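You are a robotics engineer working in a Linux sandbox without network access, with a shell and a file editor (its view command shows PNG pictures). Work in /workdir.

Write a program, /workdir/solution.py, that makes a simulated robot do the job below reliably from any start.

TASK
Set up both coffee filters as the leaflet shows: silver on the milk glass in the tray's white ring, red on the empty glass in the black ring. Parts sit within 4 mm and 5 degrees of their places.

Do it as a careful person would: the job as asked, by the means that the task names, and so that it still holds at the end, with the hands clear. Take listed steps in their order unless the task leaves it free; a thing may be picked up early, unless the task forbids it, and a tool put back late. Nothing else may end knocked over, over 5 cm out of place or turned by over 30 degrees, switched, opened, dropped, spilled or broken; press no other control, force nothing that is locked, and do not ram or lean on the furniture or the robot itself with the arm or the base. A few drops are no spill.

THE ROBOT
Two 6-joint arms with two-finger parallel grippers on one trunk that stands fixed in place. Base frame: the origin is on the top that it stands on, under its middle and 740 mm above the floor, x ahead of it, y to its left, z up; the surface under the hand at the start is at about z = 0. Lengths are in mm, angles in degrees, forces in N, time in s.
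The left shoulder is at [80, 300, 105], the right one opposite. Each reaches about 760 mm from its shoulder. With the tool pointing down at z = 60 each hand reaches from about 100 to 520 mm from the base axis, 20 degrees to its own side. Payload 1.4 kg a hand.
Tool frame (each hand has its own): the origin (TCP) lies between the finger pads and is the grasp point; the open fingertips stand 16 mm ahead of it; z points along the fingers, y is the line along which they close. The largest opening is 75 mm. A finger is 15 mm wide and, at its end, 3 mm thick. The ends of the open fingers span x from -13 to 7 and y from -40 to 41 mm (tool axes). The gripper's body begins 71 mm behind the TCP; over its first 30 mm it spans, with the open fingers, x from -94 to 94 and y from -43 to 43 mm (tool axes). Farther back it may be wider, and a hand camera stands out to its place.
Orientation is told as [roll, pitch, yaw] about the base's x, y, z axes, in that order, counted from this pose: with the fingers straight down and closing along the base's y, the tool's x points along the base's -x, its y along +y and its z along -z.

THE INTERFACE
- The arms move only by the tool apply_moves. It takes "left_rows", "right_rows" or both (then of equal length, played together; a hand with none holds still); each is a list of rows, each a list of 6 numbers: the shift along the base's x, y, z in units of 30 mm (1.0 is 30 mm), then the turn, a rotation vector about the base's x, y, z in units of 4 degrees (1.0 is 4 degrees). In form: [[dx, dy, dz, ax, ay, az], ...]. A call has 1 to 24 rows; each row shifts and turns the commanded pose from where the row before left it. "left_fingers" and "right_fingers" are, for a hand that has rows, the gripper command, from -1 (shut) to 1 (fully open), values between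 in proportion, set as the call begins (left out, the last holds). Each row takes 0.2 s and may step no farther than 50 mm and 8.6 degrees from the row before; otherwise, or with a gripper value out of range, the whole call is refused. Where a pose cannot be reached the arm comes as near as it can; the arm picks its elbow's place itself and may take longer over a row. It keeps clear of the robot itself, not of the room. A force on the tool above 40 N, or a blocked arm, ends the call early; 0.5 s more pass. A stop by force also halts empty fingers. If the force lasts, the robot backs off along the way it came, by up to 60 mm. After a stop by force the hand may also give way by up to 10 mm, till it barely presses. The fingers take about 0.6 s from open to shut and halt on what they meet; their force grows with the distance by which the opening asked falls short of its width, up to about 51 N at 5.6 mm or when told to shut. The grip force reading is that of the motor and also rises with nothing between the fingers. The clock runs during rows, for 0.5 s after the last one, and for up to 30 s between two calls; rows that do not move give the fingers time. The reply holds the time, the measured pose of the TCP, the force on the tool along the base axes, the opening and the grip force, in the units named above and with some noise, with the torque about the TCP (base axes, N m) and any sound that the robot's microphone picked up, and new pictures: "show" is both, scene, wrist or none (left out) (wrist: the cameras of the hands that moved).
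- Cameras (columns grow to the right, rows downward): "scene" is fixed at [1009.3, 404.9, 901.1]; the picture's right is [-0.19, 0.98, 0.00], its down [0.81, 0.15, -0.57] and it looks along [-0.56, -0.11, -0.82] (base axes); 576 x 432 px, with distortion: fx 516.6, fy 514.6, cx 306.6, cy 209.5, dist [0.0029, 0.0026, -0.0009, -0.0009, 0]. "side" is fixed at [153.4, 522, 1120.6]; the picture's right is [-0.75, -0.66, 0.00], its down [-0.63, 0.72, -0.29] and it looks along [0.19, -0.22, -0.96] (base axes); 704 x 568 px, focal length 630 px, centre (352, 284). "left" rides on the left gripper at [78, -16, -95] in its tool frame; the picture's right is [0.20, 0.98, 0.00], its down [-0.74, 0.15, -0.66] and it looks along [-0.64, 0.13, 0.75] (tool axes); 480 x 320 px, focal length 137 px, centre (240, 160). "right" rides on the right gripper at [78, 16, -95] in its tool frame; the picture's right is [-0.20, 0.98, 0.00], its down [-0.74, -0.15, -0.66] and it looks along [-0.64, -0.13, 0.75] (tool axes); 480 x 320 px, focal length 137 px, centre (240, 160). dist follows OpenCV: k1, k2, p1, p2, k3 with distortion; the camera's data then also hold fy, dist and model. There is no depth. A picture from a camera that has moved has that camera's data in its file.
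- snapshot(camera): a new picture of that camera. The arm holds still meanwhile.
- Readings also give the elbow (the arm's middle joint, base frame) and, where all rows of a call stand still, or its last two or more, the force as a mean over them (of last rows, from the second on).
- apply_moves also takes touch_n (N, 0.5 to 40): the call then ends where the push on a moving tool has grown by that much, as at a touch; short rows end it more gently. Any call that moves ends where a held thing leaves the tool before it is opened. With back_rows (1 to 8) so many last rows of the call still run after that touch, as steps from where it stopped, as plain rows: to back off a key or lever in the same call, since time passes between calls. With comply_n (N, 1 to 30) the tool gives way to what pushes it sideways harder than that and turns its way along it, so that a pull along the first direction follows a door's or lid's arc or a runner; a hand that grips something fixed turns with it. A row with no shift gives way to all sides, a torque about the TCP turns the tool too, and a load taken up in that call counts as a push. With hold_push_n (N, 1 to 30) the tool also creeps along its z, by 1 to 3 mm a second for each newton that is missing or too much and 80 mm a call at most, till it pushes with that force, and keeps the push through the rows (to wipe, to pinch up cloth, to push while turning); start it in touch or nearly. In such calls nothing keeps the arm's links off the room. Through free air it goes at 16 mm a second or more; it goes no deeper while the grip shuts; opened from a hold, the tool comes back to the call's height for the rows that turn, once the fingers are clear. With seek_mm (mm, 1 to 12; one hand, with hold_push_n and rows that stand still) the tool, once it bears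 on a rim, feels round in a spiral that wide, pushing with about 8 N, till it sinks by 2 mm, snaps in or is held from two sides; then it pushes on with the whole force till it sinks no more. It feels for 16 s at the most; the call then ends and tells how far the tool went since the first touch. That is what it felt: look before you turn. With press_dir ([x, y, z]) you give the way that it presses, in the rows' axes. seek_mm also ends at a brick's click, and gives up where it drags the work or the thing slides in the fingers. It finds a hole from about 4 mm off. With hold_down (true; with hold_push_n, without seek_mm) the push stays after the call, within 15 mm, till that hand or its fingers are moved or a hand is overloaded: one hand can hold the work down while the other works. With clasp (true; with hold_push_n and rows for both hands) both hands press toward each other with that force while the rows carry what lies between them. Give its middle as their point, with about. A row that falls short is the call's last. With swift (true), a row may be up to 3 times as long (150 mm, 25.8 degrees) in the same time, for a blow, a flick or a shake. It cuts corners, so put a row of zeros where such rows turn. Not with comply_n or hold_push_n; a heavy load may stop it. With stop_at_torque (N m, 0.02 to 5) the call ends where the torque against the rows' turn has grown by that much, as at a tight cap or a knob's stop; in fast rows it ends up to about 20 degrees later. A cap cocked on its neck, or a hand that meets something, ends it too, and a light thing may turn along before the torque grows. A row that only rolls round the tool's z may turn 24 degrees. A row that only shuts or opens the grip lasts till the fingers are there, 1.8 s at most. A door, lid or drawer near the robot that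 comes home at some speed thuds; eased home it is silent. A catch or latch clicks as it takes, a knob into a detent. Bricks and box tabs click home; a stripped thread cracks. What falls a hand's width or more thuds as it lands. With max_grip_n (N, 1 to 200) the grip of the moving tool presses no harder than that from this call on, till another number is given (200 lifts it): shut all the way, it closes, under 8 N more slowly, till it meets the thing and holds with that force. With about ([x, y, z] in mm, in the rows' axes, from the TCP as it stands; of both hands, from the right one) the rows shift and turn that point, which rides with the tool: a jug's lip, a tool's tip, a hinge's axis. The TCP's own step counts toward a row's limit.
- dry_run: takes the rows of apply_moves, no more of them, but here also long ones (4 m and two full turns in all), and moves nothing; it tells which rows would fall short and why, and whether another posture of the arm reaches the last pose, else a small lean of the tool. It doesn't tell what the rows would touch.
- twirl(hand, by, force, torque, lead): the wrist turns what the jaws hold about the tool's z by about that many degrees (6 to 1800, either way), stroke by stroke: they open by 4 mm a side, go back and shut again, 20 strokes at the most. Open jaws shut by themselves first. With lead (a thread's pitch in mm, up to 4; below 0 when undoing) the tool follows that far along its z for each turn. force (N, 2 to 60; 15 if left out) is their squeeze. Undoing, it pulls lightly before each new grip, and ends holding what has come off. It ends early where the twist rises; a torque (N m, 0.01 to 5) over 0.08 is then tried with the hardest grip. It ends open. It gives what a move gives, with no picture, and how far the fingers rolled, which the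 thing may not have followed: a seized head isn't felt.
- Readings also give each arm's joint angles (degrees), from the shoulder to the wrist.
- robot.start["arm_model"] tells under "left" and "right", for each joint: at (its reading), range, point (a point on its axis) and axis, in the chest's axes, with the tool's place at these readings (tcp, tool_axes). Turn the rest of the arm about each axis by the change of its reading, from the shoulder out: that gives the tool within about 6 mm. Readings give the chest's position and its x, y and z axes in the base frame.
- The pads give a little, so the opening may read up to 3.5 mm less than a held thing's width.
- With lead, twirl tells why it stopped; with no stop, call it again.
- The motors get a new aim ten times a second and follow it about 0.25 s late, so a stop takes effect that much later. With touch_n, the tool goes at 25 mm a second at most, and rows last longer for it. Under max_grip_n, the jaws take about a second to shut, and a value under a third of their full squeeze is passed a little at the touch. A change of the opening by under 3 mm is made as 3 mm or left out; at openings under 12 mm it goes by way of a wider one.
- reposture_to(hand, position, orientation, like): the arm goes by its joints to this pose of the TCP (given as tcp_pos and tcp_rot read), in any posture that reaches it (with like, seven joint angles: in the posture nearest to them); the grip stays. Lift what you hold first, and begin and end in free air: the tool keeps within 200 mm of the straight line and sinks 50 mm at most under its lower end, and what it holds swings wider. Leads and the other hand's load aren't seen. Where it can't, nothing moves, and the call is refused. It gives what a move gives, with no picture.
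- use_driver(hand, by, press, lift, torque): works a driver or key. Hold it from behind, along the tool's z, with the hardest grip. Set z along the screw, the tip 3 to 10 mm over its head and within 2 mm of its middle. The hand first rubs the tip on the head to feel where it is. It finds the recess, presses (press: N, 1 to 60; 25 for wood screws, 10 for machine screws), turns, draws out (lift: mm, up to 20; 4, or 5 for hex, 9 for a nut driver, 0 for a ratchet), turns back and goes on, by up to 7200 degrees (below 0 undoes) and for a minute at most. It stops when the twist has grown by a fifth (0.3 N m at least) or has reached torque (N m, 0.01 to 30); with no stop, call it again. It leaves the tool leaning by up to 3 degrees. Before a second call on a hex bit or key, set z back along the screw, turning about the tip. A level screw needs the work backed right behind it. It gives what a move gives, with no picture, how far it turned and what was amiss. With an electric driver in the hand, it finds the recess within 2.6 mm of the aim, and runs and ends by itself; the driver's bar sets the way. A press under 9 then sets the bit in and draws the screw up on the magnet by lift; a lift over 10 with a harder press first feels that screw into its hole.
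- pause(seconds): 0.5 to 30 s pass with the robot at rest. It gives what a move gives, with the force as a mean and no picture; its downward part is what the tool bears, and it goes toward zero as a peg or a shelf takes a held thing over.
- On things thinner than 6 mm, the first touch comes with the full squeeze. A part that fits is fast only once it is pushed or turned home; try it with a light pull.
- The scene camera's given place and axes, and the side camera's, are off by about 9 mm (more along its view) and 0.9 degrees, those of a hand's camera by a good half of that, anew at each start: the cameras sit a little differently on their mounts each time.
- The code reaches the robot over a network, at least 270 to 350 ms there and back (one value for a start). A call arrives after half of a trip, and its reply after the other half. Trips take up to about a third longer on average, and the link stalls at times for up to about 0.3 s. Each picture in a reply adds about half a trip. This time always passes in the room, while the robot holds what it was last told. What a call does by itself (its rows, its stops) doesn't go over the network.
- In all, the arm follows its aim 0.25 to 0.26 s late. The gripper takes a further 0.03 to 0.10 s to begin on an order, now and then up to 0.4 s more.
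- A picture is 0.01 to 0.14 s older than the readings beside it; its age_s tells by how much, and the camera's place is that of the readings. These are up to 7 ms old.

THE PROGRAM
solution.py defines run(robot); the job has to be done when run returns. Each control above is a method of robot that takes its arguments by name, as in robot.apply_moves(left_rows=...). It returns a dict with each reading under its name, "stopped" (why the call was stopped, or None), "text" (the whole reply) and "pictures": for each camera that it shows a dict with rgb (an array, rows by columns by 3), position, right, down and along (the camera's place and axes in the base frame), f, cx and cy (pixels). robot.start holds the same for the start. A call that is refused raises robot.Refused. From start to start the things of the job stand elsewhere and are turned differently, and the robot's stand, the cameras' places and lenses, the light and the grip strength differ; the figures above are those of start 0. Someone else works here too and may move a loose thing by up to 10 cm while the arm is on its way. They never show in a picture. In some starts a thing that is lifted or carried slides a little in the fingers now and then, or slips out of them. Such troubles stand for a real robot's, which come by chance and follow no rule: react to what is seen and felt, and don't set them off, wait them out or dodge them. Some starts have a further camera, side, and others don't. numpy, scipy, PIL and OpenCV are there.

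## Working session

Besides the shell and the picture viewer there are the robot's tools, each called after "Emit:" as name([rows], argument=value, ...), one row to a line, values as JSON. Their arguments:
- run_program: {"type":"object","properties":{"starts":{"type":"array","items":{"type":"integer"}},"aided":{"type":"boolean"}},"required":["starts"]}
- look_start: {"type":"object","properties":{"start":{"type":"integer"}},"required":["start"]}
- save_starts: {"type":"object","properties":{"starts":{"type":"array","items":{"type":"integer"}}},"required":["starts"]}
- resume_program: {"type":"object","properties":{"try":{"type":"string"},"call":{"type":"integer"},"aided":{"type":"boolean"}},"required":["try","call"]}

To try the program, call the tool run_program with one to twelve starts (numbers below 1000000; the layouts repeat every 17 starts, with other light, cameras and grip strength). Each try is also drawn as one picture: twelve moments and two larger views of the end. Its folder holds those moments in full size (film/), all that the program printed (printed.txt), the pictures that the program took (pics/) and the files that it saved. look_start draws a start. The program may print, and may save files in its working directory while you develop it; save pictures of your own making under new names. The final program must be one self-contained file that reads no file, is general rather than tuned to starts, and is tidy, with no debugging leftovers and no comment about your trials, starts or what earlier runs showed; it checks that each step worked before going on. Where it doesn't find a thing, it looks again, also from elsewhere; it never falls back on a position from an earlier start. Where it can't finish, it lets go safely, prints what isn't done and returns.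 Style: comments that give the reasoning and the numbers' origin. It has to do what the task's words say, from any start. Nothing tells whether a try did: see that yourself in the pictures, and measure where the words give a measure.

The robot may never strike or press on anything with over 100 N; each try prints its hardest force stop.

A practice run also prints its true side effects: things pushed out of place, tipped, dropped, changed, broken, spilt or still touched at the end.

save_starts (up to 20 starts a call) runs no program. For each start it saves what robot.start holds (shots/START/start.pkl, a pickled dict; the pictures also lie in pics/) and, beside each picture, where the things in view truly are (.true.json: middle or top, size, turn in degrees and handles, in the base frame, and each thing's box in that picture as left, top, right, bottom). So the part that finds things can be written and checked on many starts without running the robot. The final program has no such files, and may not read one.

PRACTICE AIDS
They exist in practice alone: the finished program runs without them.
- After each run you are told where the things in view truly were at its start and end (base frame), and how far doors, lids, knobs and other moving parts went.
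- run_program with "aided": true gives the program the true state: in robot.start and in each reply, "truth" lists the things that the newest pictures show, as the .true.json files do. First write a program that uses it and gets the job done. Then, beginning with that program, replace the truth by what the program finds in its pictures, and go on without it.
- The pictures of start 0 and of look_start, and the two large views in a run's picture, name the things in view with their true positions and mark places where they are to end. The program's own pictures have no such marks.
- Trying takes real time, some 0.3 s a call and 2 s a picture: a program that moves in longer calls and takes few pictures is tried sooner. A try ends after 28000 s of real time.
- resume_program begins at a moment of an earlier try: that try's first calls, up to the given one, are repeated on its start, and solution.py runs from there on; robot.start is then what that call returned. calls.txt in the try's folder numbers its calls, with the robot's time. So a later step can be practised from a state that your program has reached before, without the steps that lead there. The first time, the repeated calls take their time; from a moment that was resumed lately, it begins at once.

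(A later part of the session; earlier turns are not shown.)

```bash
cd /workdir; ls; wc -l src/*.py; ls dev tmp | head -100
```

```text
dev
pics
runs
shots
solution.py
src
start0
tmp
  212 src/a_kin.py
  348 src/b_see.py
  135 src/c_map.py
  175 src/d_room.py
   96 src/e_move.py
  152 src/f_plan.py
  462 src/g_job.py
 1580 total
dev:
__pycache__
ba.py
ba2.py
base0.py
bias.py
coll0.py
e1.py
e2.py
e3.py
e4.py
e5.py
e6.py
ex.py
geo.py
kin.py
kin0.py
lib.py
main.py
mont.py
o.sh
plan_all.py
rect.py
s1.py
show.py

tmp:
a.py
all.py
b.py
c.py
cal0.pkl
cal1.pkl
cal2.pkl
cal3.pkl
cal4.pkl
cal5.pkl
cal6.pkl
cal7.pkl
cal8.pkl
lag.py
lag2.py
lag3.py
lag4.py
leaf.png
m.png
m0.png
m1.png
m2.png
mont.py
o1
o2
o_003_start14_left.png
o_003_start14_right.png
o_003_start6_left.png
o_003_start6_right.png
obs.pkl
out.txt
ov.py
park.py
rings.py
src_012
t.py
vs.pkl
vs2.pkl
vs3.pkl
vs4.pkl
vs5.pkl
vs6.pkl
x0.pkl
z.py
```

```bash
cd /workdir; cat src/a_kin.py src/b_see.py
```

```text
"""Sets up two Vietnamese coffee filters on their glasses, guided by the hand cameras."""
from contextlib import suppress
from functools import lru_cache
from types import SimpleNamespace

import cv2
import numpy as np
from scipy.sparse.csgraph import dijkstra
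from scipy.spatial.transform import Rotation

# ---------------------------------------------------------------------------------------
# The arms.  Lengths are in mm and angles in degrees; link lengths are those of arm_model.
# ---------------------------------------------------------------------------------------
SIDE = {'left': 1, 'right': -1}
LIMITS = np.array([[-145, 170], [-85, 115], [22, 172], [-85, 85], [5, 175], [-114, 114]])
UPPER_ARM, FOREARM = 264.0, np.array([245.0, 0, 60])
WRIST, HAND = np.array([0, 0, -74.0]), np.array([-44, 0, -166.3])
DOWN = np.diag([-1.0, 1, -1])           # the tool's axes with the fingers straight down
UP = np.array([0.0, 0, 1])


def turn(axis, angle):
    """Rotation matrices about x, y or z (0, 1, 2) for any array of angles."""
    angle = np.radians(angle)
    i, j = (axis + 1) % 3, (axis + 2) % 3
    m = np.zeros(np.shape(angle) + (3, 3))
    m[..., axis, axis] = 1
    m[..., i, i] = m[..., j, j] = np.cos(angle)
    m[..., j, i] = np.sin(angle)
    m[..., i, j] = -np.sin(angle)
    return m


def twist(small):
    """Rotation matrices for small turns about x, y and z."""
    return turn(0, small[..., 0]) @ turn(1, small[..., 1]) @ turn(2, small[..., 2])


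def apply(matrix, vector):
    return (matrix @ np.asarray(vector, float)[..., None])[..., 0]


def norm(vector):
    return np.linalg.norm(vector, axis=-1)


def unit(vector):
    return vector / np.maximum(norm(vector), 1e-9)[..., None]


def bearing(vector):
    return np.degrees(np.arctan2(vector[..., 1], vector[..., 0]))


def attitude(heading, tilt, roll=0.0):
    """Tool axes with the fingers raised by tilt from straight down, toward heading."""
    return turn(2, heading) @ turn(1, -np.asarray(tilt)) @ turn(2, roll) @ DOWN


def foot(side):
    return np.array([60.0, 300.0 * side, 0.0])


def forward(side, q):
    """TCP, tool axes, and a point on and the direction of each joint's axis."""
    q = np.moveaxis(np.asarray(q, float), -1, 0)
    swing = turn(2, -side * q[0])
    shoulder = foot(side) + swing @ [20, 0, 105]
    elbow = shoulder + swing @ turn(1, q[1]) @ [0, 0, UPPER_ARM]
    wrist = elbow + swing @ turn(1, q[1] + q[2] - 90) @ FOREARM
    pitch = swing @ turn(1, q[1] + q[2] + q[3] - 180)
    knuckle = wrist + pitch @ WRIST
    hand = pitch @ turn(0, side * (q[4] - 90)) @ turn(2, side * q[5])
    across = swing[..., 1]
    points = np.stack([0 * elbow + foot(side), shoulder, elbow, wrist, knuckle, knuckle], -2)
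    axes = np.stack([-side * swing[..., 2], across, across, across,
                     side * pitch[..., 0], side * hand[..., 2]], -2)
    return knuckle + hand @ HAND, hand @ DOWN, points, axes


def inverse(side, position, axes):
    """Joint angles (elbow up) for a tool pose; NaN where the arm is too short."""
    hand = axes @ DOWN
    knuckle = position - hand @ HAND - foot(side)
    swing = bearing(knuckle)
    m = turn(2, -swing) @ hand
    pitch = np.arctan2(m[..., 0, 2], m[..., 2, 2])
    out = norm(knuckle[..., :2]) - 20 - WRIST[2] * np.sin(pitch)
    up = knuckle[..., 2] - 105 - WRIST[2] * np.cos(pitch)
    fore = norm(FOREARM)
    cosine = (out ** 2 + up ** 2 - UPPER_ARM ** 2 - fore ** 2) / (2 * UPPER_ARM * fore)
    bend = np.arccos(np.where(np.abs(cosine) < 1, cosine, np.nan))
    lift = np.arctan2(out, up) - np.arctan2(fore * np.sin(bend), UPPER_ARM + fore * cosine)
    elbow = bend + np.arctan2(FOREARM[2], FOREARM[0])
    return np.degrees(np.stack([
        -side * np.radians(swing), lift, elbow, pitch + np.pi - lift - elbow,
        np.pi / 2 - side * np.arcsin(np.clip(m[..., 1, 2], -1, 1)),
        side * np.arctan2(m[..., 1, 0], m[..., 1, 1])], -1))


def refined(side, q, position, axes):
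    """Joint readings are rounded to 0.1 degrees; the reading of the tool's pose adds what was lost."""
    tcp, tool, points, directions = forward(side, q)
    slopes = np.c_[np.radians(np.cross(directions, tcp - points)), directions]
    misses = np.r_[position - tcp, Rotation.from_matrix(axes @ tool.T).as_rotvec(degrees=True)]
    return q + np.linalg.solve(slopes @ slopes.T + np.eye(6), slopes @ misses)


def in_range(q):
    return np.all((q > LIMITS[:, 0]) & (q < LIMITS[:, 1]), axis=-1)


def gravity_load(side, q, payload=0.0):
    """Torque of the links' weights about each joint (N m), from rough link masses (kg)."""
    _, tool, points, axes = forward(side, q)
    p = np.moveaxis(points, -2, 0)
    links = [((p[1] + p[2]) / 2, 1.47), ((p[2] + p[3]) / 2, 0.98), (0.3 * p[3] + 0.7 * p[4], 0.47),
             (p[4] + 20 * tool[..., 2], 0.4), (p[4] + 75 * tool[..., 2], 0.5), (p[4] + 166 * tool[..., 2], payload)]
    load = np.zeros(np.shape(q))
    for last, (centre, mass) in enumerate(links, 1):
        torque = np.cross(centre[..., None, :] - points, [0, 0, -9.81e-3 * mass])
        load[..., :last + 1] += (torque * axes).sum(-1)[..., :last + 1]
    return load


# The readings come from the motors, so the true pose differs from them.  The difference is
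# described by the numbers below, which are fitted to the pictures while the job is done.
# Each row: what it is, its usual value and its spread, both measured on this kind of arm.
OFFSET, SHIFT, LEAN = slice(0, 6), slice(6, 9), slice(9, 12)
CAMERA_SHIFT, CAMERA_TURN, SAG, PLAY = slice(12, 15), slice(15, 18), slice(18, 24), slice(24, 30)
USUAL, SPREAD = np.hstack([
    [[0] * 6, [0.5, 0.6, 0.6, 3, 2.5, 2.5]],                            # zero of each joint
    [[0] * 3, [15] * 3],                                                # place of the foot
    [[0, -0.9, 0], [0.4, 0.4, 0.3]],                                    # lean of the foot
    [[0] * 3, [4] * 3],                                                 # camera on its mount
    [[0] * 3, [0.4] * 3],
    [[0, 0.05, 0.04, 0.4, 0.3, 0], [0.001, 0.03, 0.03, 0.2, 0.2, 0.001]],   # degrees per N m
    [[0.15, 0.03, 0.02, 0.02, 0.06, 0.07], [0.07, 0.03, 0.03, 0.04, 0.05, 0.05]]])  # gear play


class Arm:
    """What is known of one arm: its errors, and where it was last sent and last read."""

    def __init__(self, name):
        self.name, self.side = name, SIDE[name]
        self.errors = USUAL.copy()
        self.mount = np.array([78, -16 * self.side, -95.3])      # the camera, in tool axes
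        along = unit(np.array([-0.6428, 0.1335 * self.side, 0.7544]))
        right = unit(np.cross(along, UP))
        self.lens = np.array([right, np.cross(along, right), along])
        self.q = self.aim = self.width = self.held = self.table = None
        self.slack = np.zeros(6)                                 # the side each gear's play lies on
        # Friction and bias of the unloaded joints, in degrees; the moves made refine both.
        self.friction, self.bias, self.moves = np.array([0.56, 0.33, 0.4, 0.59, 0.68, 0.57]), np.zeros(6), np.zeros(6)

    def lag(self, q):
        """A joint comes to rest short of its aim: by so much either way, about this middle.
        Its friction grows with its load, and it gives way to weight that the robot does not know of."""
        own = gravity_load(self.side, q)
        load = gravity_load(self.side, q, 0.2 if self.held and self.held.name.endswith('glass') else 0)
        return (self.friction + np.abs(load) * [0, 0.12, 0.12, 0.34, 0.32, 0],
                self.bias - own * [0, 0.02, 0.05, -0.1, 0, 0] - 0.7 * (load - own))

    def true_joints(self, q, slack=0.0, errors=None):
        e = self.errors if errors is None else errors
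        return q + e[..., OFFSET] + e[..., SAG] * gravity_load(self.side, q) + e[..., PLAY] * slack

    def stand(self, points, errors=None):
        """Moves points from where the foot is said to stand to where it does."""
        e = self.errors if errors is None else errors
        return foot(self.side) + e[..., SHIFT] + apply(twist(e[..., LEAN]), points - foot(self.side))

    def tool(self, q, slack=0.0, errors=None):
        """True TCP and tool axes at readings q."""
        e = self.errors if errors is None else errors
        position, axes = forward(self.side, self.true_joints(q, slack, e))[:2]
        return self.stand(position, e), twist(e[..., LEAN]) @ axes

    def camera(self, q, slack=0.0, errors=None):
        """True place of the camera, and its right, down and along as rows."""
        e = self.errors if errors is None else errors
        position, axes = self.tool(q, slack, e)
        lens = self.lens @ np.swapaxes(axes @ twist(e[..., CAMERA_TURN]), -1, -2)
        return position + apply(axes, self.mount + e[..., CAMERA_SHIFT]), lens

    def joints_for(self, position, axes):
        """The readings at which the tool truly has this pose."""
        back = twist(self.errors[LEAN]).T
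        position = foot(self.side) + apply(back, position - foot(self.side) - self.errors[SHIFT])
        true = inverse(self.side, position, back @ axes)
        q = true - self.errors[OFFSET]
        return q + true - self.true_joints(q)

    def point(self, q, point):
        """Where a point given in tool axes truly is."""
        position, axes = self.tool(q, self.slack)
        return position + apply(axes, point)

    def raised(self, q, point, height):
        """The readings with the point that much higher by the shoulder alone."""
        lever = norm((self.point(q, point) - foot(self.side))[..., :2]) - 20
        return q - np.degrees(height / lever)[..., None] * np.eye(6)[1]

    def steered(self, q, point, target):
        """The readings that bring the point to the target by the shoulder, which lowers it, and
        the two wrist joints that swing it; what these cannot do is left undone."""
        joints = np.eye(6)[[1, 3, 4]]
        for _ in range(3):
            here = self.point(q, point)
            slopes = (self.point(q + 0.01 * joints, point) - here) / 0.01
            q = q + np.linalg.solve(slopes @ slopes.T + 0.3 * np.eye(3), slopes @ (target - here)) @ joints
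        return q


# ---------------------------------------------------------------------------------------
# The parts.  All are bodies of revolution; points are (radius, height above the underside),
# measured in close pictures.
# ---------------------------------------------------------------------------------------
NEAR, FAR, ALL = 1, -1, 0


class Shape:
    """section: the solid's cross-section; circles: the edges that show, with the half that
    does; walls: mantles that give a straight outline; spots: where which colour lies, as
    (colour, radius, height, angle to either side of the camera's direction)."""

    def __init__(self, section, circles, walls, spots, clear=False):
        self.section, self.circles, self.walls, self.spots = np.array(section, float), circles, walls, spots
        self.radius, self.height = self.section.max(0)
        self.middle = np.mean([z for _, z, _ in circles])
        solid = np.zeros((400, 240), np.uint8)                       # cells of 0.25 mm
        if not clear:
            cv2.fillPoly(solid, [np.int32(self.section * 64)], 1, shift=4)
        self.solid = cv2.erode(solid, np.ones((3, 3), np.uint8))

    def hides(self, points, eye):
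        """Whether the part lies between these points and the eye (in its own frame)."""
        steps = points[:, None] + unit(eye - points)[:, None] * np.arange(1.0, 100)[:, None]
        r, z = norm(steps[..., :2]) * 4, steps[..., 2] * 4
        return self.solid[np.int32(np.clip(z, 0, 399)), np.int32(np.clip(r, 0, 239))].any(1)

    def outline(self, eye, count, sunk=None):
        """Points and tangents of the edges that show from the eye, with the part sunk so far
        into another."""
        facing, away = np.arctan2(eye[1], eye[0]), norm(eye[:2])
        points, tangents = [], []
        for r, z, half in self.circles:
            n = count if r > 15 else count // 3
            a = (np.arange(n) + 0.5) * 2 * np.pi / n
            a = facing + a[half * (np.cos(a) * away - r) >= 0]
            points.append(np.c_[r * np.cos(a), r * np.sin(a), z + 0 * a])
            tangents.append(np.c_[-np.sin(a), np.cos(a), 0 * a])
        for r0, z0, r1, z1 in self.walls:
            slope = (r1 - r0) / (z1 - z0)
            graze = (r0 + slope * (eye[2] - z0)) / away
            n = max(2, int((z1 - z0) * count / 200))
            z = z0 + (np.arange(n) + 0.5) * (z1 - z0) / n
            for a in facing + np.arccos(graze) * np.array([1, -1]) if abs(graze) < 1 else ():
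                out = np.array([np.cos(a), np.sin(a), 0])
                points.append(np.outer(r0 + slope * (z - z0), out) + np.outer(z, UP))
                tangents.append(np.tile(slope * out + UP, (n, 1)))
        points, tangents = np.vstack(points), np.vstack(tangents)
        shown = ~self.hides(points, eye) & (points[:, 2] >= (sunk or 0))
        return points[shown], tangents[shown]


def circle(radius, height, angles):
    angles = np.radians(angles)
    return np.c_[radius * np.cos(angles), radius * np.sin(angles), height + 0 * angles]


def glass(filling):
    milk = [(23.2, 28, ALL)] if filling == 'milk' else []
    return Shape([(0, 0), (24.1, 0), (29, 82), (0, 82)],
                 [(29, 82, ALL), (26.2, 82, ALL), (28.4, 73, NEAR), (28.7, 77, NEAR), (24.1, 0, NEAR)] + milk,
                 [(24.1, 0, 29, 82)], [(filling, 10, 28, 150), ('band', 28.5, 75, 50), ('table', 35, 0, 90)], True)


def ring(colour):
    return Shape([(28.6, 0), (32, 0), (32, 10), (28.6, 10)],
                 [(32, 0, ALL), (32, 10, ALL), (28.6, 10, ALL), (28.6, 0, ALL)], [],
                 [(colour, 30.3, 9, 160), ('wood', 43, 0, 110), ('wood', 0, 2, 0)])


def filter_parts(colour, paint, wall):
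    saucer = Shape([(0, 0), (24, 0), (24, 7), (42, 7), (42, 9), (29.4, 9), (29.4, 18), (27.8, 18), (27.8, 8), (0, 8)],
                   [(42, 7, NEAR), (42, 9, FAR), (29.4, 9, ALL), (29.4, 18, ALL), (27.8, 18, ALL), (27.8, 8, ALL)],
                   [(29.4, 9, 29.4, 18)], [(paint, 36, 9, 120), (paint, 10, 14, 150), ('table', 52, 0, 110)])
    chamber = Shape([(0, 0), (24.6, 0), (25, 52), (23.8, 52), (23.8, 16.4), (0, 16.4)],
                    [(24.6, 0, ALL), (25.9, 52, FAR), (23.8, 52, ALL), (23.8, 16.4, ALL)],
                    [(24.7, 0, 25, 52)], [(wall, 25, 24, 50), ('dark', 10, 52, 150), ('table', 35, 0, 90)])
    tamper = Shape([(0, 0), (22.7, 0), (22.7, 2), (2.9, 2), (2.9, 25), (5.9, 25), (5.9, 38), (0, 38)],
                   [(22.7, 0, NEAR), (22.7, 2, FAR), (5.4, 38, FAR)], [(2.9, 2, 2.9, 25), (5.9, 25, 5.9, 38)],
                   [(paint, 15, 2, 140), (wall, 0, 32, 0), ('table', 31, 0, 120)])
    lid = Shape([(0, 0), (22, 0), (22, 7), (28.4, 7), (28.4, 8.3), (6.9, 13), (6.9, 31), (0, 31)],
                [(28.4, 7.5, NEAR), (28.4, 8.3, FAR), (5.9, 13, NEAR), (5.9, 31, FAR)], [(6.9, 13, 6.9, 31)],
                [(paint, 21, 10, 120), ('black', 0, 25, 0), ('table', 38, 0, 110)])
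< truncated lines 298-309 >
...g(red / green), log(blue / green) and log(green), less the table's.
COLOURS = {'table': [(-9, 0.15), (-0.15, 9), (-9, 9)], 'red': [(0.9, 9), (-9, 9), (-9, 9)],
           'pale': [(0.27, 0.65), (-0.18, 9), (-0.4, 9)], 'steel': [(0.15, 0.75), (-0.3, 9), (-9, 9)],
           'dark': [(0.28, 9), (-9, 9), (-9, -0.3)], 'black': [(0.2, 0.85), (-0.22, 9), (-9, -0.4)],
           'white': [(0.25, 0.6), (-0.15, 9), (0, 9)], 'wood': [(0.5, 1.0), (-9, -0.16), (-9, 9)],
           'milk': [(0.27, 0.6), (-0.25, -0.08), (0, 9)], 'band': [(-9, 0.35), (-9, -0.1), (-9, -0.1)],
           'clear': [(0.12, 0.5), (-0.09, 9), (-0.3, 0.3)], 'paper': [(0.35, 0.65), (-0.16, 9), (0.05, 9)]}


def likeness(tint, colour):
    """1 within the colour's ranges, fading out beyond them."""
    low, high = np.float32(COLOURS[colour]).T
    beyond = np.maximum(np.maximum(low - tint, tint - high), 0) / np.float32([0.08, 0.05, 0.15])
    return np.exp(-0.5 * (beyond ** 2).sum(-1))


@lru_cache(None)
def template(name, elevation, sunk):
    """Outline and spots as seen from 250 mm along +x, so many degrees above the table.  Colours
    are needed only to tell the parts apart while they stand on the table (sunk is None)."""
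    shape = SHAPES[name]
    eye = turn(1, -elevation) @ [250, 0, 0] + shape.middle * UP
    spots = [(colour, circle(r, z, np.linspace(-spread, spread, 6 if r else 1)))
             for colour, r, z, spread in (shape.spots if sunk is None else [])]
    return *shape.outline(eye, 24, sunk), spots


def finger_corners(width):
    """Corners of both fingers in tool axes: wedges, straight on the camera's side."""
    corners = np.array([[7, 0, 16], [-5, 0, 16], [7, 3, 16], [-5, 3, 16], [7, 6, -2], [-41, 0, -20],
                        [-80, 0, -45], [-98, 0, -55], [-98, 20, -55], [7, 26, -42], [7, 26, -66], [7, 0, -66]])
    return [(corners + [0, width / 2, 0]) * [1, sign, 1] for sign in (1, -1)]


def skin(held):
    """Points on the outside of a held part, in tool axes."""
    points = np.vstack([circle(r, z, np.arange(0, 360, 22.5)) for r, z in SHAPES[held.name].section if r > 20])
    return held.place + points @ frame_about(held.axis).T


def box_corners(x, y, z):
    return np.array([[a, b, c] for a in x for b in y for c in z], float)


def sample(image, pixels, how=cv2.INTER_LINEAR):
    """Values of an image at an (n, m, 2) array of pixels; 0 outside it."""
    pixels = np.float32(np.clip(pixels, -9, 9999))
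    return np.concatenate([cv2.remap(image, pixels[i:i + 30000], None, how) for i in range(0, len(pixels), 30000)])


def raw_tint(rgb):
    log = np.log(cv2.GaussianBlur(np.float32(rgb), (0, 0), 0.6) + 6)
    return np.dstack([log[..., 0] - log[..., 1], log[..., 2] - log[..., 1], log[..., 1]])


class View:
    """One picture of a hand camera, with the means to find the parts in it."""

    def __init__(self, arm, picture):
        self.arm, self.q, self.slack, self.width = arm, arm.q, arm.slack, arm.width
        self.f, self.centre = picture['f'], np.array([picture['cx'], picture['cy']]) - 0.5
        self.rgb, self.kept = picture['rgb'], {}
        self.place()

    def place(self, held=None):
        """Takes up the arm's newest calibration, and marks where the hand and its load are in the way."""
        self.eye, self.lens = self.arm.camera(self.q, self.slack)
        self.tcp, self.axes = self.arm.tool(self.q, self.slack)
        self.open = np.ones(self.rgb.shape[:2], np.float32)
        body = [box_corners((-98, 7), (-44, 44), (-56, -70)), box_corners((-75, -12), (-46, 46), (-60, -140))]
        for corners in finger_corners(self.width) + body + ([skin(held)] if held else []):
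            self.cover(self.tcp + corners @ self.axes.T)
        return self

    def cover(self, points):
        """Leaves out the pixels of a convex body, and 3 more all round."""
        points = points[(points - self.eye) @ self.lens[2] > 5]
        if len(points) > 2:
            hull = cv2.convexHull(np.int32(np.clip(self.pixels(points), -5000, 5000) * 16))
            cv2.fillConvexPoly(self.open, hull, 0, shift=4)
            cv2.polylines(self.open, [hull], True, 0, 6, shift=4)

    def table_tint(self):
        """The table is the least red thing in the half of the picture that looks down."""
        tint = raw_tint(self.rgb)[:len(self.rgb) // 2].reshape(-1, 3)
        return np.median(tint[tint[:, 0] < np.percentile(tint[:, 0], 35)], axis=0)

    def develop(self, table):
        """Colours relative to the table, and each pixel's edge direction as a doubled angle."""
        own = self.table_tint()
        if abs(own[0] - table[0]) < 0.08:
            table = np.r_[table[:2], own[2]]                 # exposure differs between pictures
        self.tint = raw_tint(self.rgb) - np.float32(table)
        self.image = cv2.GaussianBlur(np.float32(self.rgb), (0, 0), 0.6) * np.float32(150 / np.exp(table[2]))
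        smooth = cv2.GaussianBlur(self.image, (0, 0), 0.6)
        gx, gy = (cv2.Sobel(smooth, -1, i, 1 - i, scale=1 / 8) for i in (1, 0))
        xx, yy, xy = (gx * gx).sum(2), (gy * gy).sum(2), (gx * gy).sum(2)
        self.grain = max(3.0, 2.5 * np.sqrt(np.percentile(xx + yy, 30)))
        self.edges = np.dstack([xx - yy, 2 * xy]) / np.float32(xx + yy + self.grain ** 2)[..., None]
        return self

    def moved_since(self, earlier, held):
        """Whether the edges on a held part, which rides with the camera, have moved by a pixel."""
        on_part = self.place().open - self.place(held).open
        pattern = (earlier.edges * on_part[..., None])[4:-4, 4:-4]
        match = cv2.matchTemplate(self.edges, pattern, cv2.TM_CCORR)
        log('  match', np.array(np.unravel_index(match.argmax(), match.shape)) - 4, match[3:6, 4] / (pattern ** 2).sum())  # DEV
        return match.max() > match[4, 4]

    def pixels(self, points):
        seen = (points - self.eye) @ self.lens.T
        return seen[..., :2] / np.maximum(seen[..., 2:], 1) * self.f + self.centre

    def ground(self, pixels, height=0.0):
        """Where the rays of these pixels meet a level plane (far away if they do not)."""
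        rays = np.c_[(pixels - self.centre) / self.f, np.ones(len(pixels))] @ self.lens
        return self.eye + rays * ((height - self.eye[2]) / np.minimum(rays[:, 2], -1e-3))[:, None]

    def shows(self, points):
        return sample(self.open, self.pixels(points)[:, None])[:, 0] > 0.5

    def across(self, points, tangents):
        """Pixels of outline points, and the outline's normals there."""
        pixels = self.pixels(points)
        return pixels, unit(self.pixels(points + 0.5 * tangents) - pixels)[..., ::-1] * [-1, 1]

    def agreement(self, pixels, normals):
        """How well the picture's edges follow outlines (0 to 1), and what share is in view."""
        edges, seen = sample(self.edges, pixels), sample(self.open, pixels)
        x, y = normals[..., 0], normals[..., 1]
        total = (seen * (edges[..., 0] * (x * x - y * y) + edges[..., 1] * 2 * x * y)).sum(1)
        return total / np.maximum(seen.sum(1), 0.4 * seen.shape[1]), seen.mean(1)

    def scores(self, name, places, sunk=None):
        """How much the picture looks like this part upright at each place, and the share in view."""
        to_eye = self.eye - places - SHAPES[name].middle * UP
        elevations = np.int32(np.degrees(np.arcsin(unit(to_eye)[:, 2])) // 6 * 6 + 3)
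        scores, shares = np.zeros((2, len(places)))
        for elevation in np.unique(elevations):
            points, tangents, spots = template(name, int(elevation), sunk)
            chosen = np.flatnonzero(elevations == elevation)
            facing = np.swapaxes(turn(2, bearing(to_eye[chosen])), 1, 2)
            colours = np.ones(len(chosen))
            for colour, spot in spots:
                pixels = self.pixels(places[chosen, None] + spot @ facing)
                seen = sample(self.open, pixels)
                match = (seen * likeness(sample(self.tint, pixels), colour)).sum(1)
                colours *= np.sqrt(np.maximum((match + 0.1) / (seen.sum(1) + 0.15), 0.04))
            if len(places) > 1000:                    # in a wide search colour sifts first
                chosen, facing, colours = (a[colours > 0.3] for a in (chosen, facing, colours))
            if len(chosen):
                edges, shares[chosen] = self.agreement(*self.across(places[chosen, None] + points @ facing,
                                                                    tangents @ facing))
                scores[chosen] = np.maximum(edges, 0) * colours
        return scores, shares

    def best_near(self, name, place, reach, sunk=None):
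        """The best place within reach of a guess, on a grid of about a pixel."""
        step = max(norm(place - self.eye) / self.f, reach / 25)
        steps = np.arange(-np.ceil(reach / step), np.ceil(reach / step) + 1) * step
        places = place + box_corners(steps, steps, [0])
        scores, shares = self.scores(name, places, sunk)
        best = np.argmax(scores * np.minimum(shares + 0.4, 1))
        return places[best], scores[best], shares[best]

    def best_pose(self, name, middle, axis, sunk, shifts, leans, pivot):
        """The fit of a part that may have shifted by any of the shifts and, about the pivot,
        turned by any of the leans (rotation vectors).  A smaller change is preferred a little."""
        shape, frame = SHAPES[name], frame_about(axis)
        points, tangents = shape.outline((self.eye - middle) @ frame + shape.middle * UP, 36, sunk)
        points, tangents = middle - pivot + (points - shape.middle * UP) @ frame.T, tangents @ frame.T
        turns, merits = Rotation.from_rotvec(leans, degrees=True).as_matrix(), []
        for turned in turns:
            pixels, normals = self.across(pivot + points @ turned.T + shifts[:, None], tangents @ turned.T)
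            merits.append(self.agreement(pixels, normals)[0])
        merits = np.array(merits) - 0.004 * (norm(leans)[:, None] + norm(shifts))
        i, j = np.unravel_index(np.argmax(merits), merits.shape)
        middle, axis = pivot + turns[i] @ (middle - pivot) + shifts[j], turns[i] @ axis
        return self.fit(name, middle - shape.middle * axis, axis, sunk, lean=4, shift=4)

    def guesses(self, name, count=3):
        """The likeliest places for a part on all the table in view, up to 750 mm away."""
        rows, columns = self.open.shape
        pixels = box_corners(np.arange(0, columns, 2), np.arange(0, rows, 2), [0])[:, :2]
        middle = SHAPES[name].middle
        places = self.ground(pixels, middle + (TRAY_FLOOR if name in RINGS else 0))
        busy = cv2.blur(norm(self.edges), (25, 25))[::2, ::2].T.ravel() > 0.12
        places = places[busy & (norm(places - self.eye) < 750) & self.shows(places)] - middle * UP
        scores, shares = self.scores(name, places)
        scores, found = scores * np.minimum(shares + 0.2, 1), []
        while len(found) < count and len(places) and scores.max() > 0.12:
            place = places[np.argmax(scores)]
            scores[norm(places - place) < 50] = 0
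            found.append(self.best_near(name, place, 6))
        return found

    def guessed(self, name):
        """The guesses, searched for once and then kept by their pixels as calibration improves."""
        middle = SHAPES[name].middle * UP
        if name not in self.kept:
            self.kept[name] = [(self.pixels(place + middle), (place + middle)[2], score, share)
                               for place, score, share in self.guesses(name)]
        return [(self.ground(pixel[None], height)[0] - middle, score, share)
                for pixel, height, score, share in self.kept[name]]

    def nearest_edges(self, pixels, normals, reach):
        """Distance along each normal to the edge nearby, and whether there is one."""
        steps = np.arange(-reach - 0.5, reach + 0.6, 0.25)
        values = sample(self.image, pixels[:, None] + normals[:, None] * steps[:, None], cv2.INTER_LANCZOS4)
        slope, steps = norm(values[:, 2:] - values[:, :-2]) * 2, steps[1:-1]
        left, mid, right = slope[:, :-2], slope[:, 1:-1], slope[:, 2:]
        merit = ((mid > left) & (mid >= right)) * np.minimum(mid, 25) * np.exp(-1.4 * (steps[1:-1] / reach) ** 2)
        left, mid, right = (a[np.arange(len(a)), merit.argmax(1)] for a in (left, mid, right))
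        shift = steps[1 + merit.argmax(1)] + 0.125 * (left - right) / np.minimum(left - 2 * mid + right, -1e-6)
        return shift, (merit.max(1) > 0) & (mid > self.grain)

    def fit(self, name, place, axis=UP, sunk=None, lean=1.5, shift=15.0, reaches=(2.0, 1.5, 1.0, 1.0)):
        """Fits a part's outline to the edges, from a guess that is good to about a pixel.

        lean and shift are how far the axis and the place may be from the guess.  The result
        has the spread of the part's middle, which is widest along the line of sight."""
        shape = SHAPES[name]
        first = frame = frame_about(axis)
        start = middle = place + shape.middle * axis
        change, prior = np.zeros(5), np.array([shift] * 3 + [lean] * 2) ** -2.0
        count = int(np.clip(9000 / norm(middle - self.eye), 24, 72))
        for reach in reaches:
            points, tangents = shape.outline((self.eye - middle) @ frame + shape.middle * UP, count, sunk)
            arms = (points - shape.middle * UP) @ frame.T
            pixels, normals = self.across(middle + arms, tangents @ frame.T)
            seen = sample(cv2.erode(self.open, None, borderValue=0, iterations=2), pixels[:, None])[:, 0] > 0.5
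            misses, found = self.nearest_edges(pixels, normals, reach)
            depth = np.maximum((middle + arms - self.eye) @ self.lens[2], 1)
            pull = np.c_[normals * self.f, -(normals * (pixels - self.centre)).sum(1)] @ self.lens / depth[:, None]
            slopes = np.c_[pull, np.radians(np.cross(arms, pull) @ first[:, :2])]
            step = np.zeros(5)
            for _ in range(4):                       # edges are good to half a pixel, some are strays
                weights = seen * found / 0.5 ** 2 / (1 + ((misses - slopes @ step) / (0.4 * reach)) ** 2)
                information = slopes.T @ (slopes * weights[:, None]) + np.diag(prior)
                step = np.linalg.solve(information, slopes.T @ (weights * misses) - prior * change)
            change += step
            middle, frame = start + change[:3], first @ twist(np.r_[change[3:], 0])
        quality, share = self.agreement(pixels[None], normals[None])
        return SimpleNamespace(name=name, view=self, middle=middle, axis=frame[:, 2],
                               place=middle - shape.middle * frame[:, 2], quality=quality[0], share=share[0],
                               spread=np.linalg.inv(information)[:3, :3])


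def frame_about(axis):
    """Axes whose z is the given one."""
    across = unit(np.cross(axis, np.eye(3)[np.argmin(np.abs(axis))]))
    return np.c_[across, np.cross(axis, across), axis]
```

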